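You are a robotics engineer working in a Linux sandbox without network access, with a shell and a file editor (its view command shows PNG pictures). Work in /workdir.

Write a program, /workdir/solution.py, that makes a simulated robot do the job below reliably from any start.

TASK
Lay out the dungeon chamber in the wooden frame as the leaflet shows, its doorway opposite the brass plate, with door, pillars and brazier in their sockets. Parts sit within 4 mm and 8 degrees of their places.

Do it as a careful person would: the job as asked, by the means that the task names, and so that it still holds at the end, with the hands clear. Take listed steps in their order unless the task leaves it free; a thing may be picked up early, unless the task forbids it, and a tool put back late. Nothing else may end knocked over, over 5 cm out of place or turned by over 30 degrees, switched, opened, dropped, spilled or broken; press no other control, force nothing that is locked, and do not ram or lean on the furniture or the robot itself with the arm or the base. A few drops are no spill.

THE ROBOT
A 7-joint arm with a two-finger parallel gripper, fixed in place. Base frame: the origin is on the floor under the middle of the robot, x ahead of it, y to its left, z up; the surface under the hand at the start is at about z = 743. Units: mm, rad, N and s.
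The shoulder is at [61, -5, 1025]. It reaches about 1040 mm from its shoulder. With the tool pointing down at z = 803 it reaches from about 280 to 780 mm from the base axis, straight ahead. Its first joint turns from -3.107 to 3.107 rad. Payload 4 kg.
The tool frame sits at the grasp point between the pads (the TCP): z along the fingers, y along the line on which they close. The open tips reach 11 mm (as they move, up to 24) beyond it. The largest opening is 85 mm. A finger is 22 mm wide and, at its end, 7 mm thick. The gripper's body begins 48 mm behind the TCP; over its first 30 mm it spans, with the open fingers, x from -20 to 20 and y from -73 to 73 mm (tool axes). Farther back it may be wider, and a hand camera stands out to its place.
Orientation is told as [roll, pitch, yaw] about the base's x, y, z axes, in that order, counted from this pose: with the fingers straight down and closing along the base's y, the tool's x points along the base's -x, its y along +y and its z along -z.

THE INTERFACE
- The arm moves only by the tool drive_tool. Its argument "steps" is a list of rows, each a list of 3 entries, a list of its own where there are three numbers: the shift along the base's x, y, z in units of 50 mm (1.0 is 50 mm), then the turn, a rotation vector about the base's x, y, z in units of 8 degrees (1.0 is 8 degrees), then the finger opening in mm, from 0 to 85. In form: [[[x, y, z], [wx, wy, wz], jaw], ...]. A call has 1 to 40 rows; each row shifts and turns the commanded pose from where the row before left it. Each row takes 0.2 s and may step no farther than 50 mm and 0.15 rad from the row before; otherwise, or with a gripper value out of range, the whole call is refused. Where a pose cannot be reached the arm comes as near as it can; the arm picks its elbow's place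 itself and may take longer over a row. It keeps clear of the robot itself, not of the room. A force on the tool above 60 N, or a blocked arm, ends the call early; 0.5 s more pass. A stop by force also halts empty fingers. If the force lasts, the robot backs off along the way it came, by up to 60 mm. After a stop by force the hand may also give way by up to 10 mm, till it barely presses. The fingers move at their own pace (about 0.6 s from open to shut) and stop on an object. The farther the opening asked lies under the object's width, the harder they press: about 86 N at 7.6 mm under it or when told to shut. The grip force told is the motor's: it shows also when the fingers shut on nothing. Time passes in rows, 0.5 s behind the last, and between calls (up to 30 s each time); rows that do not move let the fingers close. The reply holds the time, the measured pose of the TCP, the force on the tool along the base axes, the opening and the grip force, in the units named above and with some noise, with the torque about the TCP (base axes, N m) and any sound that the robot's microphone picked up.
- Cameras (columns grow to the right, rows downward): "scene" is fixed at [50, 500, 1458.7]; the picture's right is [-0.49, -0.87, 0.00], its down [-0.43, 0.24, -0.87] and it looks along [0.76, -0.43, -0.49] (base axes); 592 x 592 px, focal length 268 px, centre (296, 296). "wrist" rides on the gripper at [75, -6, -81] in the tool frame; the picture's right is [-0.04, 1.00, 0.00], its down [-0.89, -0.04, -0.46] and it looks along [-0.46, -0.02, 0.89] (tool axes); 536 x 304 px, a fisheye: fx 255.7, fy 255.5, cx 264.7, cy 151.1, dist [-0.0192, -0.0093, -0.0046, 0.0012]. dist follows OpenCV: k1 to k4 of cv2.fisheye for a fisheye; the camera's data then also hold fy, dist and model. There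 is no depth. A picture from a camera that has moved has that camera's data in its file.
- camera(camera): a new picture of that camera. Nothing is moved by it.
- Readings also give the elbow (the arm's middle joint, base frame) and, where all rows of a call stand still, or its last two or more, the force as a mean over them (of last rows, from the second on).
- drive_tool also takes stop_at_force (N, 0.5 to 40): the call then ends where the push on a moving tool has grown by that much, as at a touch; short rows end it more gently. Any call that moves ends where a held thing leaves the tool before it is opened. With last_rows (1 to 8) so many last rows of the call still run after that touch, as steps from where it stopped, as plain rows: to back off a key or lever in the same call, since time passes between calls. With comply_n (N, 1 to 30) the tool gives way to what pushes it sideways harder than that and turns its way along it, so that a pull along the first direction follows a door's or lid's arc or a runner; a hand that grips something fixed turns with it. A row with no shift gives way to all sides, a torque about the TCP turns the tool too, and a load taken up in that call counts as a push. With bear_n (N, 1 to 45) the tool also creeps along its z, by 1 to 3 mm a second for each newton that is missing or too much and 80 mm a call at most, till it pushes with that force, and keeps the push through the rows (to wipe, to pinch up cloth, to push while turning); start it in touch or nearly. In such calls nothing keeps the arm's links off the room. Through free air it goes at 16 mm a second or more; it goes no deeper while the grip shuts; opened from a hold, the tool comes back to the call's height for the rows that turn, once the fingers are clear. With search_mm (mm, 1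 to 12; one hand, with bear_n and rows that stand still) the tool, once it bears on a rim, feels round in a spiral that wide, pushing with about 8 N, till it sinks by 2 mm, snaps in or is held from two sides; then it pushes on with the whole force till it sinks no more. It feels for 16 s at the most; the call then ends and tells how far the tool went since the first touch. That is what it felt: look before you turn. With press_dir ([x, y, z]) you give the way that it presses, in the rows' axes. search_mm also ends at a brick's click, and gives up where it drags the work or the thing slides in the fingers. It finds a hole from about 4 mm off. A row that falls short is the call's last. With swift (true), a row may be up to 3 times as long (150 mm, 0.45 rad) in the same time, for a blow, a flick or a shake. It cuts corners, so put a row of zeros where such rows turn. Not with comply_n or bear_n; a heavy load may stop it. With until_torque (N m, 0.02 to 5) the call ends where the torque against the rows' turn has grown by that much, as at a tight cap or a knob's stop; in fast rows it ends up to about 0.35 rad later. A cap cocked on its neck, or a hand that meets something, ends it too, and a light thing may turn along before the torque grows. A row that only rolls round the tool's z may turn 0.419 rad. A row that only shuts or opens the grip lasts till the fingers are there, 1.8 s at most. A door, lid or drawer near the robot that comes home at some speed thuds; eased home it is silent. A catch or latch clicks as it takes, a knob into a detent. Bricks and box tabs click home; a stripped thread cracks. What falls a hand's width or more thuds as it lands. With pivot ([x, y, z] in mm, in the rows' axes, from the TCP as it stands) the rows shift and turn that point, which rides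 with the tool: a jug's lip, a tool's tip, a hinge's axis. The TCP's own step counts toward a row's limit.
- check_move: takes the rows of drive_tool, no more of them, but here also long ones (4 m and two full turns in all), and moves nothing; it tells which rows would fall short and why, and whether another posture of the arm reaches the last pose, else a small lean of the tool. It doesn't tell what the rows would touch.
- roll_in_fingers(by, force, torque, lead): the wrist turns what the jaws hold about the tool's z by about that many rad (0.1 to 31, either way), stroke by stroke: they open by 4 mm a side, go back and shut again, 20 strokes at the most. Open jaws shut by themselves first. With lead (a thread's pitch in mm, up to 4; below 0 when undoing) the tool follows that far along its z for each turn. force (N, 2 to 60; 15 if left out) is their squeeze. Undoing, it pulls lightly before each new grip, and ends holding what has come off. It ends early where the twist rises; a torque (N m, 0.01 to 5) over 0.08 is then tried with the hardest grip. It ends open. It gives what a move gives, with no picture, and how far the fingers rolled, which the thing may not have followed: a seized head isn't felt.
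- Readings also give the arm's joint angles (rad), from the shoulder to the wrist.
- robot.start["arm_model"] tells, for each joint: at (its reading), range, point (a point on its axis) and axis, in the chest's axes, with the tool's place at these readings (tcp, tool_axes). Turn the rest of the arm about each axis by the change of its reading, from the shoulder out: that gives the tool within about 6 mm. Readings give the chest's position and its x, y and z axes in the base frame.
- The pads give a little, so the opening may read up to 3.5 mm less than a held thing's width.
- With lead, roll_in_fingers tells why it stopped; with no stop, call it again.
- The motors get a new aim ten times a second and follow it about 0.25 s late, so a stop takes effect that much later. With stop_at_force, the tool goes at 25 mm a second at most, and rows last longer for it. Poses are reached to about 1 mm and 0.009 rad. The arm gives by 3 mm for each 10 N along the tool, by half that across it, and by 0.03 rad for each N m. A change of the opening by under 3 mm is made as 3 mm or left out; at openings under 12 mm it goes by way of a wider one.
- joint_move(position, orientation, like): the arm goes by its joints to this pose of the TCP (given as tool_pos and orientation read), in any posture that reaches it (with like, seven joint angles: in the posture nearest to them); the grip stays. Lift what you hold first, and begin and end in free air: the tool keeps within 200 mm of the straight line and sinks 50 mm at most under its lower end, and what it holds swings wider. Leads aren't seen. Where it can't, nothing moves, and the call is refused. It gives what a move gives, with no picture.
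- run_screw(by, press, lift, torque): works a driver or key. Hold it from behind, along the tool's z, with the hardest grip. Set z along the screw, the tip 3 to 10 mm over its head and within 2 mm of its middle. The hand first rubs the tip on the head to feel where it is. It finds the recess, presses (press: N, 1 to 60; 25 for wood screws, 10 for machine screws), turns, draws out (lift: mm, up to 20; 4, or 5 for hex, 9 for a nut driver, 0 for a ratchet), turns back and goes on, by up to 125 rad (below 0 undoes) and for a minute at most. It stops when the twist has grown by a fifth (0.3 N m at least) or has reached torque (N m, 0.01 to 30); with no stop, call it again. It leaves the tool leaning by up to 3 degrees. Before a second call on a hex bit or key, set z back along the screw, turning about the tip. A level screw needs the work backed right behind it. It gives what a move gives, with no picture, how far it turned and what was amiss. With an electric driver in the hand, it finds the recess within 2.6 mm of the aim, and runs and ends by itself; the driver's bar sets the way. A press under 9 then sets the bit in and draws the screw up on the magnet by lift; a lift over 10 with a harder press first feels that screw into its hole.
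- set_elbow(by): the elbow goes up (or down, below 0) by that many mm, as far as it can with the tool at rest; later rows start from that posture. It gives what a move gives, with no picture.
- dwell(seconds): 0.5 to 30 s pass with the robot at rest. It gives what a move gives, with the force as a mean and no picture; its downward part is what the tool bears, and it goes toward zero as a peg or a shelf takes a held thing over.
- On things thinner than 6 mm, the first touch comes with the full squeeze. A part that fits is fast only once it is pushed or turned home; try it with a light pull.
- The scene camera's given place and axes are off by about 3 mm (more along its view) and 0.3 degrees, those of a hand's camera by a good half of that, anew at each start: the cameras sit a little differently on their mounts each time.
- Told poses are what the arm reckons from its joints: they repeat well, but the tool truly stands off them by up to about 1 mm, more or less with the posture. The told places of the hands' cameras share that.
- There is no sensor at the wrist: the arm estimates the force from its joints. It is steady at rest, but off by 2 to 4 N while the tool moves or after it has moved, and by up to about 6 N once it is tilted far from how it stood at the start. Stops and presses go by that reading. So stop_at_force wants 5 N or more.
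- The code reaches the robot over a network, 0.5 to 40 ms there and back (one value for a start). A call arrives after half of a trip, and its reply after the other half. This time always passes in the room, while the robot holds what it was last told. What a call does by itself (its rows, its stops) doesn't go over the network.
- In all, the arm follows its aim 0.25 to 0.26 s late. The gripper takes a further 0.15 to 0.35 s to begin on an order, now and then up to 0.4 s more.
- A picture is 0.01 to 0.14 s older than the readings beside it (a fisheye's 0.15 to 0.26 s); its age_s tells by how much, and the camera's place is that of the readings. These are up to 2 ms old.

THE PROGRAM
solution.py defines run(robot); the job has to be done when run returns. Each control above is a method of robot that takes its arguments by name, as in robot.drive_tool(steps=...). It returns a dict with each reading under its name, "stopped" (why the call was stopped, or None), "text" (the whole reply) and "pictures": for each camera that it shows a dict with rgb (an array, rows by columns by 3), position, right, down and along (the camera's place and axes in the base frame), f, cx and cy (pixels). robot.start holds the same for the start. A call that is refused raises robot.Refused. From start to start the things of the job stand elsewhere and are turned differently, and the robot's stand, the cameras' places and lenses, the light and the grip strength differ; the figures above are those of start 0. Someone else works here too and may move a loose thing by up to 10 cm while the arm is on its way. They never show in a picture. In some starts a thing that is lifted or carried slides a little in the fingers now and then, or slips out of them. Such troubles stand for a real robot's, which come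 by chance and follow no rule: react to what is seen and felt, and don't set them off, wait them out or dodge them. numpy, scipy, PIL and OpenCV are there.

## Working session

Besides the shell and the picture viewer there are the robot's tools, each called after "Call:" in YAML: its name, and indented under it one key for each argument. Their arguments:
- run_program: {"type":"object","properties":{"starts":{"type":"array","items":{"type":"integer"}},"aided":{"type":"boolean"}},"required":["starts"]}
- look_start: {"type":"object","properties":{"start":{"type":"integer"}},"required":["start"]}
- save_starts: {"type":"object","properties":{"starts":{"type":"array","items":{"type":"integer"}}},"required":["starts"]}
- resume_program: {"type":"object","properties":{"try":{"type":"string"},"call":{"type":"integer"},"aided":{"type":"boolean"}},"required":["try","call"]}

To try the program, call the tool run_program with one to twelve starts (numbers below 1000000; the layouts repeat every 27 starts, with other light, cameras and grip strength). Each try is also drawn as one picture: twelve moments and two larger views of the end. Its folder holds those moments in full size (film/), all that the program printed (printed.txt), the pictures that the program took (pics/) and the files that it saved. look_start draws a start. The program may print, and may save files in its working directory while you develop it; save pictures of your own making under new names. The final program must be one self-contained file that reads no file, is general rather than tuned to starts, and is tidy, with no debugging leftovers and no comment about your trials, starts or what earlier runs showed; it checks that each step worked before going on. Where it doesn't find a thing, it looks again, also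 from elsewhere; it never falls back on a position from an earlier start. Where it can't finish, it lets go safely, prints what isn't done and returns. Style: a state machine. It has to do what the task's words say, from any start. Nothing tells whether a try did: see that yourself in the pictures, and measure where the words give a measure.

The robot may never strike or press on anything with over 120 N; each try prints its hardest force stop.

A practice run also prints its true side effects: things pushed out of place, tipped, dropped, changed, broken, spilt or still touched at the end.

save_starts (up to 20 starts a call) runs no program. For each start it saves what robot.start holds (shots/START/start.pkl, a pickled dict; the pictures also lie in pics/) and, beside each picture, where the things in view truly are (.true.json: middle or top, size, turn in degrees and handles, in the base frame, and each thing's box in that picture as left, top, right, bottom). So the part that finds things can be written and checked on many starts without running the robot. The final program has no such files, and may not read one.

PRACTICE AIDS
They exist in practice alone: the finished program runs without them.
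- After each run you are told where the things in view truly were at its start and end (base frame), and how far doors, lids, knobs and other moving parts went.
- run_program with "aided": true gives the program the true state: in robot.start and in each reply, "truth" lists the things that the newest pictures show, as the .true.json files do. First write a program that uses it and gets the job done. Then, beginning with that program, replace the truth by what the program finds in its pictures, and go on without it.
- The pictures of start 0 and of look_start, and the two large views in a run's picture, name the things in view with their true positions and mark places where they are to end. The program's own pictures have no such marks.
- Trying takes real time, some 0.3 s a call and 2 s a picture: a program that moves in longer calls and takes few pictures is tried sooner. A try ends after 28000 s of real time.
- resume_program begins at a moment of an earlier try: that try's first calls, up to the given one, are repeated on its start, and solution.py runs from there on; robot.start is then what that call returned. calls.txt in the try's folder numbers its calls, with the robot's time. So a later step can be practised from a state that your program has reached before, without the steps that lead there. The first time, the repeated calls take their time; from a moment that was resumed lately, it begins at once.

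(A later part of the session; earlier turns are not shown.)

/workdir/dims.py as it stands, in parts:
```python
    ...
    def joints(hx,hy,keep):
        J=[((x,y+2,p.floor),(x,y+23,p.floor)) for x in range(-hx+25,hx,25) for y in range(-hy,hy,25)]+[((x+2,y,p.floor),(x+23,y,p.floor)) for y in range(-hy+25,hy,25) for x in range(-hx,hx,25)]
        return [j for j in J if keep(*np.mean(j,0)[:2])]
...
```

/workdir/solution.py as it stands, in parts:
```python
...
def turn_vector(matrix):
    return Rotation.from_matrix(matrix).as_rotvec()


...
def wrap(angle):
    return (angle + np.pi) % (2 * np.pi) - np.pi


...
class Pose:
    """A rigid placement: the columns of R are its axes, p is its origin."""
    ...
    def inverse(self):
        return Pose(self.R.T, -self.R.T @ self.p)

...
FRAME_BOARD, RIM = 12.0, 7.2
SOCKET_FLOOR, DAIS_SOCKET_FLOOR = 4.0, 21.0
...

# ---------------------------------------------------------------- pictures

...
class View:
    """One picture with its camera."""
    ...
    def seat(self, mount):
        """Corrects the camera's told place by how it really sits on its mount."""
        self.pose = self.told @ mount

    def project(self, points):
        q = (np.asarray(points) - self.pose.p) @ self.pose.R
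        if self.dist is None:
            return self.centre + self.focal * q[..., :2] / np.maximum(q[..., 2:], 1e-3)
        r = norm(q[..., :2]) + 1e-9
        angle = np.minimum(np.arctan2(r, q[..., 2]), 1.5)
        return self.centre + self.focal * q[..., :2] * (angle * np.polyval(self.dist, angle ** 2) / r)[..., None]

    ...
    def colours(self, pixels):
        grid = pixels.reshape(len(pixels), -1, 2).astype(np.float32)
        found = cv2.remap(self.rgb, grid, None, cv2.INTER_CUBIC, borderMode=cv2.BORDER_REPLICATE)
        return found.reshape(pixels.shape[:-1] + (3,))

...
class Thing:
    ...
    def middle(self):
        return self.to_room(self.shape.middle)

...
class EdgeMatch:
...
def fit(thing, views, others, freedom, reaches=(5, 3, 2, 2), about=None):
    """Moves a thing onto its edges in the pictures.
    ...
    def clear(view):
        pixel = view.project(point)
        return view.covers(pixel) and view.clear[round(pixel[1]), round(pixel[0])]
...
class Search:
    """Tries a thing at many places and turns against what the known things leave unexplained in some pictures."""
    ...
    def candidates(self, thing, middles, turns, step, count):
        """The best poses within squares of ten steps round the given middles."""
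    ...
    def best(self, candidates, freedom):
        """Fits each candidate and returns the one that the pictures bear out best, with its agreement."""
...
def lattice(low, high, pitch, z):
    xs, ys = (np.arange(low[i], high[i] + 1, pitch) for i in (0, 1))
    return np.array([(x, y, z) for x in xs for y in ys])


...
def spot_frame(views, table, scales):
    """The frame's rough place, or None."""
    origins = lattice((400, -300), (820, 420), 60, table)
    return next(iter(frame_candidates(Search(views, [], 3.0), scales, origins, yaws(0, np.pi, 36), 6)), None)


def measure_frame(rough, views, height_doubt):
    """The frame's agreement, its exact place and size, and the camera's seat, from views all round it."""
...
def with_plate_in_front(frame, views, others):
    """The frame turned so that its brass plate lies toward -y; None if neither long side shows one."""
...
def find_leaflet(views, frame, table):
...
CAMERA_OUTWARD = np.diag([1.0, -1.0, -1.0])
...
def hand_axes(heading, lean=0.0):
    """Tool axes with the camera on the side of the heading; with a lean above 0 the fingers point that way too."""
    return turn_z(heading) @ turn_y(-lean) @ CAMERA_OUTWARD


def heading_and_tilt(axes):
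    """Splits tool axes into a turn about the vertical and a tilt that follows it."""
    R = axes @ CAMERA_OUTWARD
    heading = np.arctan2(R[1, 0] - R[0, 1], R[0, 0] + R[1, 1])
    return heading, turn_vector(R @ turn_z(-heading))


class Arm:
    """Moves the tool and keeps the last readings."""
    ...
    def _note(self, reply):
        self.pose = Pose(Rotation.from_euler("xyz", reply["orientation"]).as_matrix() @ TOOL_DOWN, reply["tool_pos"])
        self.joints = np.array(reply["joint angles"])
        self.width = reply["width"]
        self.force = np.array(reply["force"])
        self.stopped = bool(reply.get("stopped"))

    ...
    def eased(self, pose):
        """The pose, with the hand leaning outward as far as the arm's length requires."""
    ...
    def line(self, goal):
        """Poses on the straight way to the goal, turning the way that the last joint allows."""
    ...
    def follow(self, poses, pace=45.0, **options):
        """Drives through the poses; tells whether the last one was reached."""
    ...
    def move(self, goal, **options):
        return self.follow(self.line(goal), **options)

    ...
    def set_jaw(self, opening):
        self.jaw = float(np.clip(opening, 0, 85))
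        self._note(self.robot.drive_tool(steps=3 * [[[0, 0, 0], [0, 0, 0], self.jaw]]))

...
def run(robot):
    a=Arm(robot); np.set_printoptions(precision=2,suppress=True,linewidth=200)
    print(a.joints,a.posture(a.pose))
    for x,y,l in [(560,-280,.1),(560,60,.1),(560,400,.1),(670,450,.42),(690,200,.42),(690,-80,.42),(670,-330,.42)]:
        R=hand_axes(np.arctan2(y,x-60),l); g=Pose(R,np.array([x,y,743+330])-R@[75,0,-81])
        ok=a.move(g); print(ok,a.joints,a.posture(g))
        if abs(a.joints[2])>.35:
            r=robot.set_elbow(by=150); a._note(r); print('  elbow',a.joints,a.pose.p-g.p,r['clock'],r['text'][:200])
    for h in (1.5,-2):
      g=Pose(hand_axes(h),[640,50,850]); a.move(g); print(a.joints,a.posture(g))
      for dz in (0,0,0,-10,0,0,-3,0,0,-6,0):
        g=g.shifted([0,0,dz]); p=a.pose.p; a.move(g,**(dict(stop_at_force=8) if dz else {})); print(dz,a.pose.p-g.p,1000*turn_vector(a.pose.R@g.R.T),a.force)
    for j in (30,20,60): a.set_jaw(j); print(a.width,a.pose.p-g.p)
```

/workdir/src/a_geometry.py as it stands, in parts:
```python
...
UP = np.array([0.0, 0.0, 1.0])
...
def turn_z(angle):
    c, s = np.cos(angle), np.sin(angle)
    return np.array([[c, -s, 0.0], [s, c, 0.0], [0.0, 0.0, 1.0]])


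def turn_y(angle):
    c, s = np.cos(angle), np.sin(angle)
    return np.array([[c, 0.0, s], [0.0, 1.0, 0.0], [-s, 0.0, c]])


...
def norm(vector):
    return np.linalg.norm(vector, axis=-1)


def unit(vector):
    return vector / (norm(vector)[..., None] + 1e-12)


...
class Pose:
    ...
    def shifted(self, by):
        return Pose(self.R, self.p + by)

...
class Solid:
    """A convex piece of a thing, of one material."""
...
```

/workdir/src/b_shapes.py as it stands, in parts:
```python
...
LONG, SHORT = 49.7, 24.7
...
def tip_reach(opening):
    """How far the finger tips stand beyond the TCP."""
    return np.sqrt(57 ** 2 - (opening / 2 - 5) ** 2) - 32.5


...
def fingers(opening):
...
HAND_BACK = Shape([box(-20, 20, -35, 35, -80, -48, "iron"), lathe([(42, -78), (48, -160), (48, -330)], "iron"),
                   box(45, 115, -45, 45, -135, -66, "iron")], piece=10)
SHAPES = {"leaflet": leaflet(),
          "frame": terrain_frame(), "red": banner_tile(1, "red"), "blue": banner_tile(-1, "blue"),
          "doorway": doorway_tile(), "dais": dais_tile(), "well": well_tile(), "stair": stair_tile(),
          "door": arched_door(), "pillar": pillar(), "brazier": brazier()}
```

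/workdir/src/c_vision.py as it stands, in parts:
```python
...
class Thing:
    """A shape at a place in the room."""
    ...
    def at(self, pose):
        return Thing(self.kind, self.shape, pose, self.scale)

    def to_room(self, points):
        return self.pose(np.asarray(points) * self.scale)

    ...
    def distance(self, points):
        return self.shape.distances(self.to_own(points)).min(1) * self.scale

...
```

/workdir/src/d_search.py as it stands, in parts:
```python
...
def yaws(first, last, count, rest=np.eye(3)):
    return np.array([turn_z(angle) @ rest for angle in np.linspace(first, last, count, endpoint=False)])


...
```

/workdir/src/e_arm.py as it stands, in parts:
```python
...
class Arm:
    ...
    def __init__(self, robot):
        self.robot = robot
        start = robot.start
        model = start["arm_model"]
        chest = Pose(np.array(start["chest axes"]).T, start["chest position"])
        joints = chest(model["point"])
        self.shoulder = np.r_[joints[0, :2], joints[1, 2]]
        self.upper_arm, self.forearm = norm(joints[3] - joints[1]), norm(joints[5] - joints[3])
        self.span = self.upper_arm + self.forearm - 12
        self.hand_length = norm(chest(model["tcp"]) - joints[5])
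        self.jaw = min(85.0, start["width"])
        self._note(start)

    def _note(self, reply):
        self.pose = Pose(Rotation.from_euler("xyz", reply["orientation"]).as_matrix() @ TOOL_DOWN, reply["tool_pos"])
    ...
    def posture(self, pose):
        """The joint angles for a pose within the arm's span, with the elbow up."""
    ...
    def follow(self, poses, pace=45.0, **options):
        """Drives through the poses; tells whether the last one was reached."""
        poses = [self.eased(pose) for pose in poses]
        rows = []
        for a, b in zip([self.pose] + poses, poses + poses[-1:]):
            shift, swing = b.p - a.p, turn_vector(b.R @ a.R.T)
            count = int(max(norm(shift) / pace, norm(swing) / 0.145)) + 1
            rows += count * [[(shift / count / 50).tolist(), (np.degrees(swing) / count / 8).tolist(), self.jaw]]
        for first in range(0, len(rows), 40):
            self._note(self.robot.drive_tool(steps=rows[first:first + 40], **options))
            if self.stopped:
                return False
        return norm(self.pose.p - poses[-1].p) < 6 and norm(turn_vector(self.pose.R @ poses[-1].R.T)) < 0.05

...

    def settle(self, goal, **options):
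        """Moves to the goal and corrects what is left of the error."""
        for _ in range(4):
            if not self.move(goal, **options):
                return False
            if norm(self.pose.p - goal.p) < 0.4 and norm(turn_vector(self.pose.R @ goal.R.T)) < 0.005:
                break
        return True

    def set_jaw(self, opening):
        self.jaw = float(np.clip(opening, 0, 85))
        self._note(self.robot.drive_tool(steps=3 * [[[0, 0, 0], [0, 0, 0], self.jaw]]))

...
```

Call:
run_program:
  starts: [0]
  aided: true

```text
start 0: the program ran to its end; ended at 55 s after 34 calls; force stops 0; side effects: none; picture: runs/009_start0/film.png
truly, at the start (base frame, mm): terrain frame middle [615.0, 48.0, 752.0], turned -89.0 degrees; red banner tile middle [476.0, 278.0, 764.0], turned -157.0 degrees; blue banner tile middle [551.0, -228.0, 764.0], turned -98.0 degrees; doorway tile middle [701.0, -165.0, 764.0], turned -77.0 degrees; dais tile middle [606.0, 390.0, 755.0], turned -28.0 degrees; well tile middle [588.0, -133.0, 764.0], turned -33.0 degrees; stair tile middle [747.0, 290.0, 764.0], turned -8.0 degrees; arched door middle [671.0, -271.0, 770.0], turned 22.0 degrees; stone pillar middle [699.0, -327.0, 769.0], turned -82.0 degrees; stone pillar middle [686.0, 346.0, 769.0], turned -110.0 degrees; brazier middle [665.0, 289.0, 764.0], turned -83.0 degrees
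truly, at the end (base frame, mm): terrain frame middle [615.0, 48.0, 752.0], turned -89.0 degrees; red banner tile middle [476.0, 278.0, 764.0], turned -157.0 degrees; blue banner tile middle [551.0, -228.0, 764.0], turned -98.0 degrees; doorway tile middle [701.0, -165.0, 764.0], turned -77.0 degrees; dais tile middle [606.0, 390.0, 755.0], turned -28.0 degrees; well tile middle [588.0, -133.0, 764.0], turned -33.0 degrees; stair tile middle [747.0, 290.0, 764.0], turned -8.0 degrees; arched door middle [671.0, -271.0, 770.0], turned 22.0 degrees; stone pillar middle [699.0, -327.0, 769.0], turned -82.0 degrees; stone pillar middle [686.0, 346.0, 769.0], turned -110.0 degrees; brazier middle [665.0, 289.0, 764.0], turned -83.0 degrees; leaflet middle [928.0, 151.0, 872.0], turned -95.0 degrees
[ 0.15  0.24  0.67  1.49 -0.15  1.46 -2.62] [ 0.35  0.22  0.    1.47 -0.    1.45 -2.79]
True [-0.41  0.45  0.17  1.49 -0.08  1.11  0.07] [ 0.51  0.45  0.    1.49  0.    1.11 -0.  ]
True [ 0.05  0.29 -0.09  1.72  0.03  1.03 -0.03] [-0.12  0.29  0.    1.72  0.    1.03 -0.  ]
True [ 0.53  0.62 -0.26  1.21  0.16  1.23 -0.1 ] [-0.67  0.6   0.    1.22  0.    1.22 -0.  ]
True [ 0.54  0.78 -0.22  1.04  0.21  0.92 -0.12] [-0.64  0.77  0.    1.05  0.    0.9  -0.  ]
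True [ 0.21  0.55 -0.15  1.48  0.14  0.71 -0.1 ] [-0.31  0.54  0.    1.48  0.    0.71 -0.  ]
True [-0.16  0.48 -0.04  1.57  0.03  0.67 -0.02] [ 0.13  0.48  0.    1.57  0.    0.67 -0.  ]
True [-0.47  0.61  0.06  1.35 -0.06  0.77  0.04] [ 0.5   0.61  0.    1.35  0.    0.76 -0.  ]
[-0.13  0.86 -0.43  1.25  0.36  1.09  1.17] [-0.09  0.82  0.    1.26 -0.    1.06  1.41]
0 [-0.5  0.4 -0.8] [0.14 2.   2.59] [-1.   0.9  1.7]
0 [ 0.3  0.  -0.2] [0.14 2.   2.59] [-0.7  2.   1.7]
0 [ 0.  -0.2  0.1] [ 0.3   3.99 -6.41] [0.3 2.5 1.7]
-10 [-0.2 -0.1  0.3] [-4.27 -3.71  2.6 ] [0.  3.  1.4]
0 [-0.1 -0.4  0.6] [ 8.98 -0.62  2.59] [0.1 1.8 1.7]
0 [ 0.3 -0.2 -0.5] [-3.21 -2.77 -6.4 ] [-0.2  0.4  1.5]
-3 [0.5 0.7 0.6] [2.2  2.86 4.6 ] [-1.   1.9  2.7]
0 [-0.1 -0.4 -0.7] [2.2  2.85 2.6 ] [-0.7  1.6  2.4]
0 [-0.4 -0.3  0.4] [-3.29 -3.77 -5.4 ] [-0.3  0.7  2.9]
-6 [-0.3  0.3  0. ] [2.27 3.85 2.6 ] [-0.6  2.8  2.5]
0 [ 0.6 -0.3  0. ] [-3.34 -4.78  2.6 ] [-2.   1.8  3.7]
[ 0.31  0.85  0.46  1.27 -0.38  1.11 -1.82] [-0.09  0.82  0.    1.26 -0.    1.06 -2.09]
0 [-0.6 -0.3  0.8] [ 3.64 -1.66  0.41] [-1.1  2.6  1.7]
0 [ 0.1  0.2 -0.8] [-4.55  2.08 -0.59] [-2.4  1.6  1.7]
0 [0.  0.  0.2] [-4.55  2.08 -0.59] [-1.8  1.9  2.1]
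-10 [-0.1  0.  -0.4] [ 3.64 -1.66  0.41] [1.  0.8 2.8]
0 [ 0.1 -0.2  0.8] [ 3.64 -1.66  0.41] [1.1 1.3 2.8]
0 [ 0.   0.  -0.1] [-4.55  2.08 -0.59] [1.1 2.2 2.2]
-3 [ 0.  -0.2 -0.4] [ 2.73 -1.25 -0.59] [0.5 1.5 1.8]
0 [ 0.1 -0.1 -0.3] [ 2.73 -1.25 -0.59] [0.6 1.5 1.8]
0 [0.1 0.  0.8] [-4.55  2.08  0.41] [0.3 2.1 1.9]
-6 [-0.5  0.2 -0.2] [ 2.73 -1.25  0.41] [-0.5  1.1  2.3]
0 [ 0.4 -0.1 -0.3] [-4.55  2.08  0.41] [-0.2  1.   1.5]
29.9 [ 0.5 -0.1 -0.2]
19.7 [ 0.5 -0.1 -0.2]
59.7 [ 0.5 -0.1 -0.2]
```

```bash
cd /workdir && cat > /tmp/run1.py <<'E'

def run(robot):
    a=Arm(robot); np.set_printoptions(precision=1,suppress=True,linewidth=250)
    g=Pose(hand_axes(1.0),[640,50,850]); a.move(g)
    for d,w,n in (([.2,0,0],[0,0,0],14),([-.2,0,0],[0,0,0],10),([0,0,0],[0,.002,0],10),([0,0,-3],[0,0,0],8),([0,0,0],[0,0,0],3)):
      o=[]
      for i in range(n):
        a._note(robot.drive_tool(steps=[[list(np.array(d)/50),list(np.degrees(w)/8),85]])); o.append(np.r_[a.pose.p-g.p,1000*turn_vector(a.pose.R@g.R.T)])
      print(d,w); print(np.array(o).T)
E
cat src/*.py /tmp/run1.py > solution.py
```

```text
(no output)
```

Call:
run_program:
  starts: [0]
  aided: true

```text
start 0: the program ran to its end; ended at 40 s after 46 calls; force stops 0; side effects: none; picture: runs/010_start0/film.png
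truly, at the start (base frame, mm): terrain frame middle [615.0, 48.0, 752.0], turned -89.0 degrees; red banner tile middle [476.0, 278.0, 764.0], turned -157.0 degrees; blue banner tile middle [551.0, -228.0, 764.0], turned -98.0 degrees; doorway tile middle [701.0, -165.0, 764.0], turned -77.0 degrees; dais tile middle [606.0, 390.0, 755.0], turned -28.0 degrees; well tile middle [588.0, -133.0, 764.0], turned -33.0 degrees; stair tile middle [747.0, 290.0, 764.0], turned -8.0 degrees; arched door middle [671.0, -271.0, 770.0], turned 22.0 degrees; stone pillar middle [699.0, -327.0, 769.0], turned -82.0 degrees; stone pillar middle [686.0, 346.0, 769.0], turned -110.0 degrees; brazier middle [665.0, 289.0, 764.0], turned -83.0 degrees
truly, at the end (base frame, mm): terrain frame middle [615.0, 48.0, 752.0], turned -89.0 degrees; red banner tile middle [476.0, 278.0, 764.0], turned -157.0 degrees; blue banner tile middle [551.0, -228.0, 764.0], turned -98.0 degrees; doorway tile middle [701.0, -165.0, 764.0], turned -77.0 degrees; dais tile middle [606.0, 390.0, 755.0], turned -28.0 degrees; well tile middle [588.0, -133.0, 764.0], turned -33.0 degrees; stair tile middle [747.0, 290.0, 764.0], turned -8.0 degrees; arched door middle [671.0, -271.0, 770.0], turned 22.0 degrees; stone pillar middle [699.0, -327.0, 769.0], turned -82.0 degrees; stone pillar middle [686.0, 346.0, 769.0], turned -110.0 degrees; brazier middle [665.0, 289.0, 764.0], turned -83.0 degrees; leaflet middle [928.0, 151.0, 872.0], turned -95.0 degrees
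[0.2, 0, 0] [0, 0, 0]
[[-1.5 -1.5 -0.7 -0.7 -0.7 -0.7 -0.4 -0.4  0.6  0.5  0.6  0.6  0.6  0.6]
 [ 0.1  0.  -0.5 -0.5 -0.5 -0.5  0.5  0.4 -0.3 -0.2 -0.2 -0.2 -0.2 -0.2]
 [-1.4 -1.3 -1.4 -1.4 -1.3 -1.4 -1.3 -1.4 -1.6 -1.7 -1.6 -1.6 -1.6 -1.6]
 [ 0.5  0.5  0.5  0.5  0.5  0.5  0.5  0.5  0.5  0.5  0.5  0.5  0.5  0.5]
 [ 4.4  4.4  4.4  4.4  4.4  4.4  4.4  4.4  4.4  4.4  4.4  4.4  4.4  4.4]
 [ 2.6  2.6  2.6  2.6  2.6  2.6  2.6  2.6  2.6  2.6  2.6  2.6  2.6  2.6]]
[-0.2, 0, 0] [0, 0, 0]
[[ 0.6  0.6  0.6  0.6  0.6  0.6  0.6 -0.3 -0.3 -0.3]
 [-0.2 -0.2 -0.2 -0.2 -0.2 -0.2 -0.2  0.2  0.2  0.2]
 [-1.6 -1.6 -1.6 -1.6 -1.6 -1.6 -1.6 -1.4 -1.4 -1.4]
 [ 0.5  0.5  0.5  0.5  0.5  0.5  0.5  0.5  0.5  0.5]
 [ 4.4  4.4  4.4  4.4  4.4  4.4  4.4  4.4  4.4  4.4]
 [ 2.6  2.6  2.6  2.6  2.6  2.6  2.6  2.6  2.6  2.6]]
[0, 0, 0] [0, 0.002, 0]
[[-0.3 -0.3 -0.9 -0.9 -0.9 -0.7 -0.9 -0.8 -0.8 -0.8]
 [ 0.2  0.2 -0.5 -0.4 -0.4 -0.4 -0.4 -0.4 -0.3 -0.4]
 [-1.4 -1.4 -1.4 -1.3 -1.4 -1.3 -1.4 -1.3 -1.1 -1.4]
 [ 0.5  0.5  0.5  0.5  0.5  4.8  4.8  4.8 -3.3 -2.8]
 [ 4.4  4.4  4.4  4.4  4.4 11.2 11.2 11.2 15.2 16. ]
 [ 2.6  2.6  2.6  2.6  2.6  1.6  1.6  1.6  1.5  1.5]]
[0, 0, -3] [0, 0, 0]
[[ -0.5  -0.7  -0.7  -0.8  -1.   -0.9  -0.5  -0.8]
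 [ -0.6  -0.2  -0.5  -0.2  -0.2  -0.3  -0.3  -0.3]
 [ -4.5  -7.9 -10.  -13.5 -16.6 -20.1 -22.9 -25.1]
 [  2.1   1.    1.    1.    1.    1.    1.    1. ]
 [ 23.6  21.9  21.9  21.9  21.9  21.9  21.9  21.9]
 [  1.5   1.5   1.5   1.5   1.5   1.5   1.5   1.5]]
[0, 0, 0] [0, 0, 0]
[[ -0.6  -0.7  -0.7]
 [ -0.2  -0.3  -0.3]
 [-25.5 -26.  -25.9]
 [  2.7   1.    1. ]
 [ 20.9  21.9  21.9]
 [  1.5   1.5   1.5]]
```

```bash
cd /workdir
python3 - <<'E'
s=open('src/e_arm.py').read()
a=s.index('    def settle'); b=s.index('    def set_jaw')
s=s[:a]+s[b:]
s=s.replace('''        rows = []
        for a, b in zip([self.pose] + poses, poses + poses[-1:]):''','''        start = Pose(self.aim if norm(turn_vector(self.aim @ self.pose.R.T)) < 0.007 else self.pose.R, self.pose.p)
        self.aim, rows = poses[-1].R, []
        for a, b in zip([start] + poses, poses + poses[-1:]):''')
s=s.replace("        self._note(start)\n","        self._note(start)\n        self.aim = self.pose.R\n")
open('src/e_arm.py','w').write(s)
E
cat > src/f_grasps.py <<'E'


# ---------------------------------------------------------------- taking hold

# A place where a part can be pinched: its middle, the bearing of the line on which the fingers close, the width
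# there, and a cost. Grips that cost ROUGH or more only serve to fetch a part nearer or to stand it up.
Grip = namedtuple("Grip", "point bearing width cost")
Grasp = namedtuple("Grasp", "hold width cost")
ROUGH = 10
ALONG_X, ALONG_Y = 0.0, np.pi / 2
JAW_ROOM = 14.0


def banner_grips(m):
    return [Grip((-19 * m, 5, 36), ALONG_X, 9.5, 0), Grip((5 * m, 43.4, 36), ALONG_Y, 10.6, 2),
            Grip((0, -38, 4.5), ALONG_X, 2 * SHORT, ROUGH)]


def slab_grips(*ends):
    return [Grip((38 * m, 0, 4.5), ALONG_Y, 2 * SHORT, ROUGH) for m in ends]


GRIPS = {
    "red": banner_grips(1), "blue": banner_grips(-1),
    "doorway": [Grip((34 * m, 19, 36), ALONG_Y, 9.5, 0) for m in (1, -1)]
    + [Grip((36.6 * m, 19, 36), ALONG_X, 24.4, ROUGH) for m in (1, -1)],
    "dais": [Grip((0, 0, 22), ALONG_Y, 29.8, 0), Grip((0, 0, 22), ALONG_X, 43.8, 1)] + slab_grips(1, -1),
    "well": [Grip((-44, 0, 36), ALONG_X, 9.5, 2), Grip((6, 0, 22), ALONG_Y, 34, 0)] + slab_grips(1),
    "stair": [Grip((20, 0, 26), ALONG_Y, 32, 0), Grip((33, 0, 35), ALONG_X, 31.6, ROUGH)] + slab_grips(-1),
    "door": [Grip((0, 0, 42), ALONG_Y, 9.7, 0), Grip((0, 0, 28), ALONG_X, 44, ROUGH)],
    "pillar": [Grip((0, 0, 51.8), bearing, 17.7, 0) for bearing in (ALONG_X, ALONG_Y)],
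    "brazier": [Grip((0, 0, 27), bearing, 22.9, 0) for bearing in (ALONG_X, ALONG_Y)]}
SYMMETRY = {"red": 1, "blue": 1, "doorway": 1, "dais": 2, "well": 1, "stair": 1, "door": 2, "pillar": 4, "brazier": 4}


def hand(pose, opening):
    return [Thing("fingers", fingers(2 * round(opening / 2)), pose, 1.0), Thing("hand", HAND_BACK, pose, 1.0)]


def clearance(things, others):
    """About how near (mm) any of the things comes to any of the others."""
    gaps = [first.distance(second.to_room(second.shape.points)).min()
            for a, b in itertools.product(things, others) if norm(a.middle - b.middle) < a.radius + b.radius + 30
            for first, second in ((a, b), (b, a))]
    return min(gaps, default=30.0)


def lowest(things):
    return min(thing.to_room(thing.shape.corners)[:, 2].min() for thing in things)


def grasps(part):
    """Ways to take a part as it lies, the best first. A hold is the hand's pose in the part's axes."""
    found = []
    for grip, side in itertools.product(GRIPS[part.kind], (1, -1)):
        closing = side * turn_z(grip.bearing)[:, 0]
        down = -part.pose.R[2]
        if abs(closing @ down) > 0.6:
            continue
        across = unit(np.cross(closing, down))
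        upright = np.stack([across, closing, np.cross(across, closing)], 1)
        width = grip.width * part.scale
        for lean, depth, aside in itertools.product(np.arange(-7, 8) * 0.13, (11, 8, 5, 2), (0, 5, -5, 8, -8)):
            R = upright @ turn_y(lean)
            hold = Pose(R, part.scale * np.array(grip.point) + R @ [aside, 0, depth - tip_reach(width)])
            found.append(Grasp(hold, width, grip.cost + 22 * abs(lean) + (11 - depth) ** 2 / 9 + abs(aside)))
    return sorted(found, key=lambda grasp: grasp.cost)


class Planner:
    """Chooses grasps that the arm reaches and that leave the hand clear of everything else."""

    def __init__(self, arm, table, obstacles):
        self.arm, self.table, self.obstacles = arm, table, obstacles

    def reaches(self, part, grasp):
        pose = part.pose @ grasp.hold
        return self.arm.reaches(pose.shifted(50 * UP)) and self.arm.reaches(pose)

    def has_room(self, part, grasp):
        open_hand = hand(part.pose @ grasp.hold, grasp.width + JAW_ROOM)
        return (lowest(open_hand) > self.table + 2 and clearance(open_hand, [part]) > 1.5
                and clearance(open_hand[:1], self.obstacles) > 1.5 and clearance(open_hand[1:], self.obstacles) > 15)

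    def suits(self, grasp, *parts):
        return all(self.reaches(part, grasp) for part in parts) and all(self.has_room(part, grasp) for part in parts)

    def direct(self, part, seats):
        """A grasp with which the part can go straight into one of the seats, and that seat's number; or None."""
        for _, equals in itertools.groupby(grasps(part), key=lambda grasp: round(grasp.cost, 3)):
            options = [(grasp, i) for grasp in equals if grasp.cost < ROUGH for i in range(len(seats))]
            for grasp, i in sorted(options, key=lambda option: self._twist(option[0], part.pose, seats[option[1]])):
                if self.suits(grasp, part, part.at(seats[i])):
                    return grasp, i
        return None

    def _twist(self, grasp, *poses):
        return sum(self.arm.posture(pose @ grasp.hold)[6] ** 2 for pose in poses)

    def stopover(self, part, seats, spots):
        """A grasp and a pose on the table from which the part is better taken anew; or None."""
        takes = list(itertools.islice((grasp for grasp in grasps(part) if self.suits(grasp, part)), 150))
        rests = [rest for rest in resting_poses(part.kind) if rest.tilt < max(part.pose.tilt - 0.3, 0.1)]
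        for rest, grasp, spot, R in itertools.product(rests, takes, spots, yaws(0, 2 * np.pi, 12)):
            there = part.at(Pose(R @ turn_z(part.pose.yaw), spot) @ Pose(rest.R, rest.p * part.scale))
            if self.suits(grasp, there) and (rest.tilt > 0.1 or self.direct(there, seats)):
                return grasp, there.pose
        return None
E
cat >> src/d_search.py <<'E'


@functools.lru_cache(maxsize=None)
def resting_poses(kind):
    """The ways in which a part can lie on a level top with its middle over the origin, the upright one first."""
    shape = SHAPES[kind]
    centre = np.average([s.points.mean(0) for s in shape.solids], 0, [ConvexHull(s.points).volume for s in shape.solids])
    hull = Solid(shape.corners)
    rests = [Pose()]
    for plane in hull.planes:
        foot = centre - plane[:3] * (plane[:3] @ centre + plane[3])
        stable = (hull.planes[:, :3] @ foot + hull.planes[:, 3]).max() < 0.01
        if stable and all(rest.R[2] @ plane[:3] > -0.94 for rest in rests):
            R = Rotation.align_vectors([-UP], [plane[:3]])[0].as_matrix()
            rests.append(Pose(R, np.r_[-(R @ shape.middle)[:2], -plane[3]]))
    return sorted(rests, key=lambda rest: rest.tilt)
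E
python3 - <<'E'
from dev import *
import scipy; print(scipy.__version__)
for k in GRIPS: print(k,[(tuple((-r.R[2]).round(2).tolist())) for r in resting_poses(k)])
E
```

```text
1.16.1
red [(-0.0, -0.0, -1.0), (-1.0, -0.0, 0.03), (-0.0, -1.0, 0.03), (0.0, 1.0, 0.03), (1.0, -0.0, 0.03), (0.65, -0.28, 0.71), (-0.0, -0.0, 1.0)]
blue [(-0.0, -0.0, -1.0), (-1.0, -0.0, 0.03), (-0.0, -1.0, 0.03), (0.0, 1.0, 0.03), (1.0, -0.0, 0.03), (-0.65, -0.28, 0.71), (-0.0, -0.0, 1.0)]
doorway [(-0.0, -0.0, -1.0), (-1.0, -0.0, 0.03), (0.0, 1.0, 0.03), (1.0, -0.0, 0.03), (-0.0, -0.68, 0.73)]
dais [(-0.0, -0.0, -1.0), (-0.0, -0.87, 0.5), (0.0, 0.87, 0.5), (0.0, -0.0, 1.0)]
well [(-0.0, -0.0, -1.0), (-1.0, -0.0, 0.03), (-0.0, -1.0, 0.03), (0.0, 1.0, 0.03), (0.29, -0.0, 0.96)]
stair [(-0.0, -0.0, -1.0), (-0.0, -1.0, 0.03), (0.0, 1.0, 0.03), (1.0, -0.0, 0.03), (-0.41, -0.0, 0.91)]
door [(-0.0, -0.0, -1.0), (-0.0, -1.0, 0.05), (0.0, 1.0, 0.05), (-0.98, -0.0, 0.2), (0.98, -0.0, 0.2), (-0.83, -0.0, 0.56), (0.83, -0.0, 0.56), (-0.56, -0.0, 0.83), (0.56, -0.0, 0.83), (-0.2, -0.0, 0.98), (0.2, -0.0, 0.98)]
pillar [(-0.0, -0.0, -1.0), (-1.0, -0.0, 0.0), (-0.0, -1.0, 0.0), (0.0, 1.0, 0.0), (1.0, -0.0, 0.0), (0.0, -0.0, 1.0)]
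brazier [(-0.0, -0.0, -1.0), (-0.99, -0.0, -0.11), (-0.19, -0.98, -0.03), (-0.19, 0.98, -0.03), (0.19, -0.98, -0.03), (0.19, 0.98, -0.03), (0.98, -0.19, -0.03), (0.98, 0.19, -0.03), (0.0, -0.0, 1.0)]
```

```bash
cd /workdir && cat > src/g_scene.py <<'E'


# ---------------------------------------------------------------- the leaflet's steps

# seat: the part's place in its host's axes. Tiles are pushed toward the rim, which leaves room for the next ones.
# way_in: how far beside its seat the part is lowered.
Step = namedtuple("Step", "kind host seat way_in")
STEPS = {
    "red banner tile": Step("red", "frame", (-75.8, 25.8, 0), (2.5, -2.5, 0)),
    "blue banner tile": Step("blue", "frame", (75.8, 25.8, 0), (-2.5, -2.5, 0)),
    "doorway tile": Step("doorway", "frame", (0, 50.8, 0), (0, -2.5, 0)),
    "dais tile": Step("dais", "frame", (0, 1.1, 0), (0, -2.5, 0)),
    "well tile": Step("well", "frame", (-50.8, -49.9, 0), (2.5, 0, 0)),
    "stair tile": Step("stair", "frame", (49.9, -49.9, 0), (0, 0, 0)),
    "door": Step("door", "doorway tile", (0, 14, SOCKET_FLOOR), (0, 0, 0)),
    "left pillar": Step("pillar", "red banner tile", (12.5, -12.5, SOCKET_FLOOR), (0, 0, 0)),
    "right pillar": Step("pillar", "blue banner tile", (-12.5, -12.5, SOCKET_FLOOR), (0, 0, 0)),
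    "brazier": Step("brazier", "dais tile", (0, 0, DAIS_SOCKET_FLOOR), (0, 0, 0))}


# ---------------------------------------------------------------- what is known of the table

TABLE_GUESS = 743.0
TABLE_LOW, TABLE_HIGH = (330, -520), (900, 640)
SEEN = 0.42
SLIDES = [10, 10, 0.5, 0.003, 0.003, 0.3]
SITS = [1.5, 1.5, 0.2, 0.002, 0.002, 0.02]
TUMBLES = [6, 6, 4, 0.2, 0.2, 0.2]


def apart(thing, pose):
    """How far (mm) the thing's corners would move if it went to that pose, or to one that looks the same."""
    turns = yaws(0, 2 * np.pi, SYMMETRY.get(thing.kind, 1))
    corners = thing.shape.corners
    return min(norm(thing.at(pose @ Pose(R)).to_room(corners) - thing.to_room(corners)).max() for R in turns)


class Scene:
    """The things as they were last seen, by name. What is lost has no entry."""

    def __init__(self, arm):
        self.arm = arm
        self.camera = arm.pose.inverse() @ View(arm.robot.start["pictures"]["wrist"]).told
        self.mount, self.cast = Pose(), None
        self.table, self.scale = TABLE_GUESS, 1.0
        self.things = {}
        self.seated = []

    def look(self):
        picture = self.arm.robot.camera(camera="wrist")["pictures"]["wrist"]
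        view = View(picture, self.mount, hand(self.arm.pose, self.arm.width)[:1])
        if self.cast is not None:
            view.cast = self.cast
        return view

    def viewpoint(self, point, heading, distance, lean=0.1):
        """The hand's pose from which the camera sees the point clear of the fingers."""
        R = hand_axes(heading, lean)
        return Pose(R, point - R @ self.camera([0, -0.12 * distance, distance]))

    def others(self, *names):
        return [thing for name, thing in self.things.items() if name not in names]

    def adopt_frame(self, frame, mount, close_views, other_views):
        """Takes the table's height, the kit's size, the camera's seat and its white balance from the frame."""
        self.things["frame"], self.mount, self.scale = frame, mount, frame.scale
        self.table = frame.pose.p[2] - FRAME_BOARD * frame.scale
        mat = frame.to_room(lattice((-60, -40), (60, 40), 20, 0))
        grey = np.log(np.median(np.vstack([view.colours(view.project(mat)) for view in close_views]), 0) + 8)
        self.cast = grey - grey.mean()
        for view in close_views + other_views:
            view.seat(mount)
            view.cast = self.cast

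    def seats(self, name):
        """The poses in which the part counts as in place."""
        step = STEPS[name]
        host = self.things[step.host]
        return [Pose(turn_z(host.pose.yaw) @ R, host.to_room(step.seat)) for R in yaws(0, 2 * np.pi, SYMMETRY[step.kind])]

    def track(self, name, views, freedom, about=None):
        """Refits a thing near where it was; tells whether the pictures show it there."""
        thing = fit(self.things[name], views, self.others(name), freedom, (6, 4, 3, 2, 2), about)
        if (agreement(thing, views, self.others(name)) or 0) < SEEN:
            return False
        self.put(name, thing)
        return True

    def put(self, name, thing):
        """Notes a thing's new place, and that of whatever sits in it."""
        for guest in self.seated:
            if STEPS[guest].host == name:
                motion = thing.pose @ self.things[name].pose.inverse()
                self.put(guest, self.things[guest].at(motion @ self.things[guest].pose))
        self.things[name] = thing

    def find(self, name, views, low=TABLE_LOW, high=TABLE_HIGH):
        """Searches part of the table for a loose part; tells whether it was found."""
        self.things.pop(name, None)
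        kind = STEPS[name].kind
        part = Thing(kind, SHAPES[kind], Pose(), self.scale)
        search = Search(views, self.others())
        middles = sorted(lattice(low, high, 25, self.table + part.middle[2]), key=search.busy)[-130:]
        turns = yaws(0, 2 * np.pi / SYMMETRY[kind], 48 // SYMMETRY[kind])
        score, part = search.best(search.candidates(part, middles, turns, 2.5, 6), SLIDES)
        if score >= SEEN:
            self.things[name] = part
        return score >= SEEN
E
cat > src/h_job.py <<'E'


# ---------------------------------------------------------------- the job

SURVEY = [(560, -280, 0.1), (560, 60, 0.1), (560, 400, 0.1),
          (670, 450, 0.42), (690, 200, 0.42), (690, -80, 0.42), (670, -330, 0.42)]
TRAVEL_HEIGHT = 92.0
AIM_HEIGHT = 18.0
TOUCH, PUSH = 6.0, 14.0
SQUEEZE = 5.5


class Job:
    """A state machine: each state is a method that does one thing, checks it, and returns the next state."""

    def __init__(self, robot):
        self.robot = robot
        self.arm = Arm(robot)
        self.scene = Scene(self.arm)
        self.tries = Counter()
        self.views, self.close_views, self.rough_frame = [], [], None
        self.name = self.grasp = self.seat = self.stopover = self.in_hand = None

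    def run(self):
        state = self.survey
        while state:
            state = state()

    # Helpers of the states.

    @property
    def part(self):
        return self.scene.things[self.name]

    def again(self, state, limit):
        """The state, unless it has been repeated too often for the part at hand."""
        self.tries[self.name, state.__name__] += 1
        return state if self.tries[self.name, state.__name__] <= limit else self.give_up

    def raised(self, pose):
        """The pose, lifted so that the hand and its load pass over everything on the table."""
        moving = hand(pose, self.arm.jaw) + ([self.part.at(pose @ self.in_hand)] if self.in_hand else [])
        return pose.shifted(UP * max(0, self.scene.table + TRAVEL_HEIGHT * self.scene.scale - lowest(moving)))

    def rise(self):
        goal = self.raised(self.arm.pose)
        return norm(goal.p - self.arm.pose.p) < 3 or self.arm.move(goal, pace=20)

    def travel(self, goal):
        if not self.rise():
            return False
        way = self.arm.line(self.raised(goal))
        return self.arm.follow([self.raised(self.arm.eased(pose)) for pose in way])

    def look_from(self, poses):
        views = []
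        for pose in poses:
            self.travel(pose)
            views.append(self.scene.look())
        return views

    def look_round(self, point, distance):
        bearing = self.arm.bearing(Pose(CAMERA_OUTWARD, point))
        twists = np.array([2.1, 0, -2.1]) * (1 if self.arm.joints[6] > 0 else -1)
        return self.look_from([self.scene.viewpoint(point, bearing + twist, distance) for twist in twists])

    def holds(self):
        return self.arm.width > self.arm.jaw + 1.2

    def destination(self):
        return self.stopover or self.scene.seats(self.name)[self.seat]

    def above(self, height, aside=True):
        """The hand's pose that holds the part so high over its destination."""
        offset = np.array(STEPS[self.name].way_in) * (aside and not self.stopover) + height * UP
        return self.destination() @ Pose(p=offset) @ self.in_hand.inverse()

    def height(self):
        """How high the held part stands over its destination."""
        return self.arm.pose(self.in_hand.p)[2] - self.destination().p[2]

    def free_spots(self):
        """Places in easy reach, between the things on the table, where the part can be put down for a moment."""
        others = [thing for thing in self.scene.others(self.name) if thing.kind != "leaflet"]
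        def merit(spot):
            room = min(norm((thing.middle - spot)[:2]) - thing.radius for thing in others) - self.part.radius
            return min(room, 40) - 0.05 * norm(spot - self.part.pose.p)
        spots = lattice((460, -280), (700, 400), 20, self.scene.table)
        spots = sorted(spots[norm((spots - self.arm.shoulder)[:, :2]) < 660], key=merit, reverse=True)
        return spots[:40:8]

    # States that get to know the table.

    def survey(self):
        self.arm.set_jaw(85)
        shift = 35 * self.tries[None, "survey"]
        poses = []
        for x, y, lean in SURVEY:
            R = hand_axes(np.arctan2(y, x), lean)
            poses.append(Pose(R, [x, y + shift, self.scene.table + 330] - R @ self.scene.camera.p))
        self.views = self.look_from(poses)
        return self.find_frame

    def find_frame(self):
        rough = spot_frame(self.views, self.scene.table + FRAME_BOARD, (0.95, 1.03))
        if rough is not None:
            self.close_views = self.look_round(rough.pose.p, 240)
            score, self.rough_frame, _ = measure_frame(rough, self.close_views, 18)
            if score >= SEEN:
                return self.feel_mat
        return self.again(self.survey, 3)

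    def feel_mat(self):
        self.arm.set_jaw(0)
        touching = Pose(hand_axes(heading_and_tilt(self.arm.pose.R)[0]), self.rough_frame.pose.p + tip_reach(0) * UP)
        self.travel(touching)
        self.arm.move(touching.shifted(-35 * UP), stop_at_force=TOUCH)
        if not self.arm.stopped:
            return self.again(self.survey, 3)
        self.rough_frame.pose.p[2] = self.arm.pose.p[2] - tip_reach(0)
        self.rise()
        score, frame, mount = measure_frame(self.rough_frame, self.close_views, 0)
        frame = with_plate_in_front(frame, self.close_views, []) if score >= SEEN else None
        if frame is None:
            return self.again(self.survey, 3)
        self.scene.adopt_frame(frame, mount, self.close_views, self.views)
        return self.find_parts

    def find_parts(self):
        self.arm.set_jaw(85)
        frame = self.scene.things["frame"]
        views = self.look_from([Pose(hand_axes(0, 1.0), frame.pose.p + [80, 0, 270])])
        leaflet = find_leaflet(views + [View(self.robot.start["pictures"]["scene"])], frame, self.scene.table)
        if leaflet is not None:
            self.scene.things["leaflet"] = leaflet
        for name in sorted(STEPS, key=lambda name: STEPS[name].kind == "pillar"):
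            self.scene.find(name, self.views + self.close_views)
        return self.next_step

    def search(self):
        return self.give_up

    # States that fetch a part.

    def next_step(self):
        self.name = next((name for name in STEPS if name not in self.scene.seated), None)
        return self.plan if self.name else self.finish

    def plan(self):
        if self.name not in self.scene.things:
            return self.again(self.search, 6)
        planner = Planner(self.arm, self.scene.table, self.scene.others(self.name))
        seats = self.scene.seats(self.name)
        self.stopover = None
        if choice := planner.direct(self.part, seats):
            self.grasp, self.seat = choice
        elif choice := planner.stopover(self.part, seats, self.free_spots()):
            self.grasp, self.stopover = choice
        return self.again(self.approach, 14) if choice else self.again(self.search, 6)

    def approach(self):
        self.arm.jaw = self.grasp.width + JAW_ROOM
        planned = self.part
        goal = planned.pose @ self.grasp.hold
        self.travel(goal.shifted(-40 * goal.R[:, 2]))
        views = [self.scene.look()]
        if not (self.scene.track(self.name, views, SLIDES)
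                or self.scene.find(self.name, views, planned.middle - 130, planned.middle + 130)):
            return self.again(self.search, 6)
        return self.take if apart(planned, self.part.pose) < 6 else self.plan

    def take(self):
        goal = self.part.pose @ self.grasp.hold
        there = self.arm.follow([goal.shifted(-30 * goal.R[:, 2]), goal], stop_at_force=TOUCH)
        planned = self.part
        if not (there and self.scene.track(self.name, [self.scene.look()], SLIDES) and apart(planned, self.part.pose) < 4):
            self.rise()
            return self.plan
        off = (self.arm.pose.inverse() @ self.part.pose)(self.grasp.hold.p)
        self.arm.set_jaw(self.grasp.width - SQUEEZE)
        if not self.holds() or self.arm.width > self.grasp.width + 3:
            return self.let_go
        self.in_hand = self.grasp.hold.inverse().shifted(off * [1, 0, 1])
        return self.carry

    def carry(self):
        self.travel(self.above(0))
        return self.aim if self.holds() else self.lost

    def lost(self):
        self.in_hand = None
        return self.give_up

    # States that put it in place.

    def aim(self):
        views = [self.scene.look()]
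        self.scene.things[self.name] = self.part.at(self.arm.pose @ self.in_hand)
        if not self.scene.track(self.name, views, [2, 0.3, 1, 0.01, 0.08, 0.03], self.arm.pose):
            return self.give_up
        self.in_hand = self.arm.pose.inverse() @ self.part.pose
        if not self.stopover:
            if not (self.scene.track("frame", views, SLIDES) and self.scene.track(STEPS[self.name].host, views, SITS)):
                return self.give_up
        if self.height() < AIM_HEIGHT + 8:
            return self.insert
        self.arm.move(self.above(self.height()))
        self.arm.move(self.above(AIM_HEIGHT), stop_at_force=TOUCH)
        return self.again(self.aim, 30) if self.holds() else self.lost

    def insert(self):
        self.arm.move(self.above(11), stop_at_force=TOUCH)
        self.arm.move(self.above(2), stop_at_force=PUSH)
        if not self.arm.stopped:
            self.arm.move(self.above(2, False), stop_at_force=TOUCH)
            self.arm.move(self.above(-8, False), stop_at_force=PUSH)
        if not self.holds():
            return self.lost
        if self.arm.stopped and self.height() < 2:
            return self.let_go
        self.arm.move(self.arm.pose.shifted((AIM_HEIGHT - self.height()) * UP), pace=10)
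        return self.again(self.aim, 30)

    def let_go(self):
        if self.in_hand:
            self.scene.things[self.name] = self.part.at(self.destination())
        self.in_hand = None
        self.arm.set_jaw(self.grasp.width + JAW_ROOM)
        self.arm.move(self.arm.pose.shifted(-35 * self.arm.pose.R[:, 2]), pace=12)
        return self.check

    def check(self):
        if not self.scene.track(self.name, [self.scene.look()], SLIDES if self.stopover else [3, 3, 1, 0.1, 0.1, 0.1]):
            return self.again(self.search, 6)
        if apart(self.part, self.scene.seats(self.name)[0]) < 3.5:
            self.scene.seated.append(self.name)
            self.part.pose = Pose(turn_z(self.part.pose.yaw), np.r_[self.part.pose.p[:2], self.destination().p[2]])
        return self.next_step

    # Last states.

    def finish(self):
        self.travel(self.arm.pose.shifted(150 * UP))
        print("The chamber is laid out.")

    def give_up(self):
        print("Not in place:", ", ".join(name for name in STEPS if name not in self.scene.seated))


def run(robot):
    Job(robot).run()
E
cat > devtail.py <<'E'


# ======== DEV ONLY
import pickle, time as _time, traceback
np.set_printoptions(precision=1, suppress=True, linewidth=220)
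_L = []
def _log(*a):
    _L.append(' '.join(str(x) for x in a))
class _Rec:
    def __init__(s, r):
        s.r = r; s.start = r.start; s.Refused = r.Refused; s.calls = []; s.truth = r.start.get('truth'); s.clock = 0
    def __getattr__(s, n):
        def call(**k):
            x = getattr(s.r, n)(**k); s.calls.append((n, k, x)); s.clock = x.get('clock', s.clock)
            if n == 'camera': s.truth = x.get('truth')
            if x.get('stopped') and 'as much as was asked' not in str(x['stopped']) or 'out of reach' in x.get('text', ''): _log('   !! stop', len(s.calls), x['stopped'], x['text'][:150])
            return x
        return call
_KIND = {'terrain': 'frame', 'arched': 'door', 'stone': 'pillar'}
def _kind(t): w = t['name'].split()[0]; return _KIND.get(w, w)
def _err(rec, th):
    T = [t for t in rec.truth or [] if _kind(t) == th.kind]
    if not T: return ''
    sh = th.shape; mid = th.to_room([0, 0, (sh.high[2] + (-FRAME_BOARD if th.kind == 'frame' else 0)) / 2])
    t = min(T, key=lambda t: norm(mid - t['centre'])); n = SYMMETRY.get(th.kind, 1)
    return 'err %s yaw %.1f tilt %.0f/%s' % (mid - t['centre'], np.degrees(wrap((th.pose.yaw - np.radians(t['yaw'])) * n) / n), np.degrees(th.pose.tilt), t['tilt'])
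_agreement = agreement; _q = []
def agreement(*a, **k):
    q = _agreement(*a, **k); _q.append(q or 0); return q
def _wrap(cls, name, after):
    f = getattr(cls, name)
    @functools.wraps(f)
    def g(self, *a, **k):
        ctx = after(self, *a, **k); next(ctx); r = f(self, *a, **k)
        try: ctx.send(r)
        except StopIteration: pass
        return r
    setattr(cls, name, g)
def _track(s, name, *a, **k):
    b = s.things.get(name); _q.clear(); r = yield; t = s.things.get(name)
    d = '' if b is None or t is None else 'd %s %s' % (s.arm.pose.R.T @ (t.pose.p - b.pose.p), np.degrees(s.arm.pose.R.T @ turn_vector(t.pose.R @ b.pose.R.T)))
    _log('     see', name, r, 'q%.2f' % max(_q + [0]), d, _err(s.arm.robot, t) if t else '')
def _follow(s, poses, *a, **k):
    r = yield
    if 'stop_at_force' in k or not r: _log('     move', k.get('stop_at_force', ''), r, 'stopped' * s.stopped, 'off', s.pose.p - poses[-1].p, 'F', s.force)
def _jaw(s, o):
    yield
    if abs(s.width - o) > .7: _log('     jaw %.1f -> %.1f' % (o, s.width), s.robot.calls[-1][2]['grip_force'])
_wrap(Scene, 'track', _track); _wrap(Scene, 'find', _track); _wrap(Arm, 'follow', _follow); _wrap(Arm, 'set_jaw', _jaw)
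def _state(name):
    def f(s):
        _log('%s [%s] call %d t %.0f cpu %.0f' % (name.upper(), s.name, len(s.robot.calls), s.robot.clock, _time.process_time())); s.count[name] += 1
        yield
        if name == 'plan' and s.grasp and s.name in s.scene.things:
            _log('     cost %.1f width %.1f' % (s.grasp.cost, s.grasp.width), 'hold', s.grasp.hold.p, 'stopover', s.stopover and s.stopover.p, 'q', s.arm.posture(s.part.pose @ s.grasp.hold), 'tilt %.0f' % np.degrees(s.part.pose.tilt))
        if name == 'insert' and s.in_hand: _log('     height %.1f' % s.height(), 'joints', s.arm.joints)
    return f
_names = [n for n, f in vars(Job).items() if callable(f)]
for _n in _names[_names.index('survey'):]: _wrap(Job, _n, _state(_n))
def run(robot):
    rec = _Rec(robot); job = Job(rec); job.count = Counter()
    try: job.run()
    except Exception: _log(traceback.format_exc()); print(traceback.format_exc()[-600:])
    finally:
        print(dict(job.count)); open('trace.txt', 'w').write('\n'.join(_L) + '\n')
        if not hasattr(robot, 'replay'): pickle.dump((rec.start, rec.calls), open('rec.pkl', 'wb'))
    return job
E
cat > mk.sh <<'E'
#!/bin/sh
cd /workdir; if [ "$1" = final ]; then cat src/*.py > solution.py; else cat src/*.py devtail.py $1 > solution.py; fi; python3 -c "import ast;ast.parse(open('solution.py').read())"
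E
chmod +x mk.sh; ./mk.sh; sed -i "s/hasattr(robot, 'replay')/getattr(type(robot), 'replay', False)/" devtail.py; ./mk.sh; python3 -c "
import time; t=time.time(); import solution; print(time.time()-t)"
```

```text
0.5595324039459229
```

Call:
run_program:
  starts: [0]
  aided: true

```text
start 0: the program ran to its end; ended at 248 s after 161 calls; force stops 0; side effects: crypt stair is still touched; picture: runs/011_start0/film.png
truly, at the start (base frame, mm): terrain frame middle [615.0, 48.0, 752.0], turned -89.0 degrees; red banner tile middle [476.0, 278.0, 764.0], turned -157.0 degrees; blue banner tile middle [551.0, -228.0, 764.0], turned -98.0 degrees; doorway tile middle [701.0, -165.0, 764.0], turned -77.0 degrees; dais tile middle [606.0, 390.0, 755.0], turned -28.0 degrees; well tile middle [588.0, -133.0, 764.0], turned -33.0 degrees; stair tile middle [747.0, 290.0, 764.0], turned -8.0 degrees; arched door middle [671.0, -271.0, 770.0], turned 22.0 degrees; stone pillar middle [699.0, -327.0, 769.0], turned -82.0 degrees; stone pillar middle [686.0, 346.0, 769.0], turned -110.0 degrees; brazier middle [665.0, 289.0, 764.0], turned -83.0 degrees
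truly, at the end (base frame, mm): terrain frame middle [615.0, 48.0, 752.0], turned -89.0 degrees; red banner tile middle [638.0, 118.0, 775.0], turned -89.0 degrees; blue banner tile middle [639.0, -23.0, 775.0], turned -89.0 degrees; doorway tile middle [662.0, 48.0, 775.0], turned -90.0 degrees; dais tile middle [616.0, 48.0, 766.0], turned 90.0 degrees; well tile middle [569.0, 94.0, 775.0], turned -89.0 degrees; stair tile middle [568.0, -1.0, 841.0], turned -90.0 degrees; arched door middle [671.0, -271.0, 770.0], turned 22.0 degrees; stone pillar middle [699.0, -327.0, 769.0], turned -82.0 degrees; stone pillar middle [686.0, 346.0, 769.0], turned -110.0 degrees; brazier middle [665.0, 289.0, 764.0], turned -83.0 degrees; leaflet middle [928.0, 151.0, 872.0], turned -95.0 degrees
Not in place: stair tile, door, left pillar, right pillar, brazier
{'survey': 1, 'find_frame': 1, 'feel_mat': 1, 'find_parts': 1, 'next_step': 6, 'plan': 6, 'approach': 6, 'take': 6, 'carry': 6, 'aim': 16, 'insert': 10, 'let_go': 5, 'check': 5, 'give_up': 1}
```

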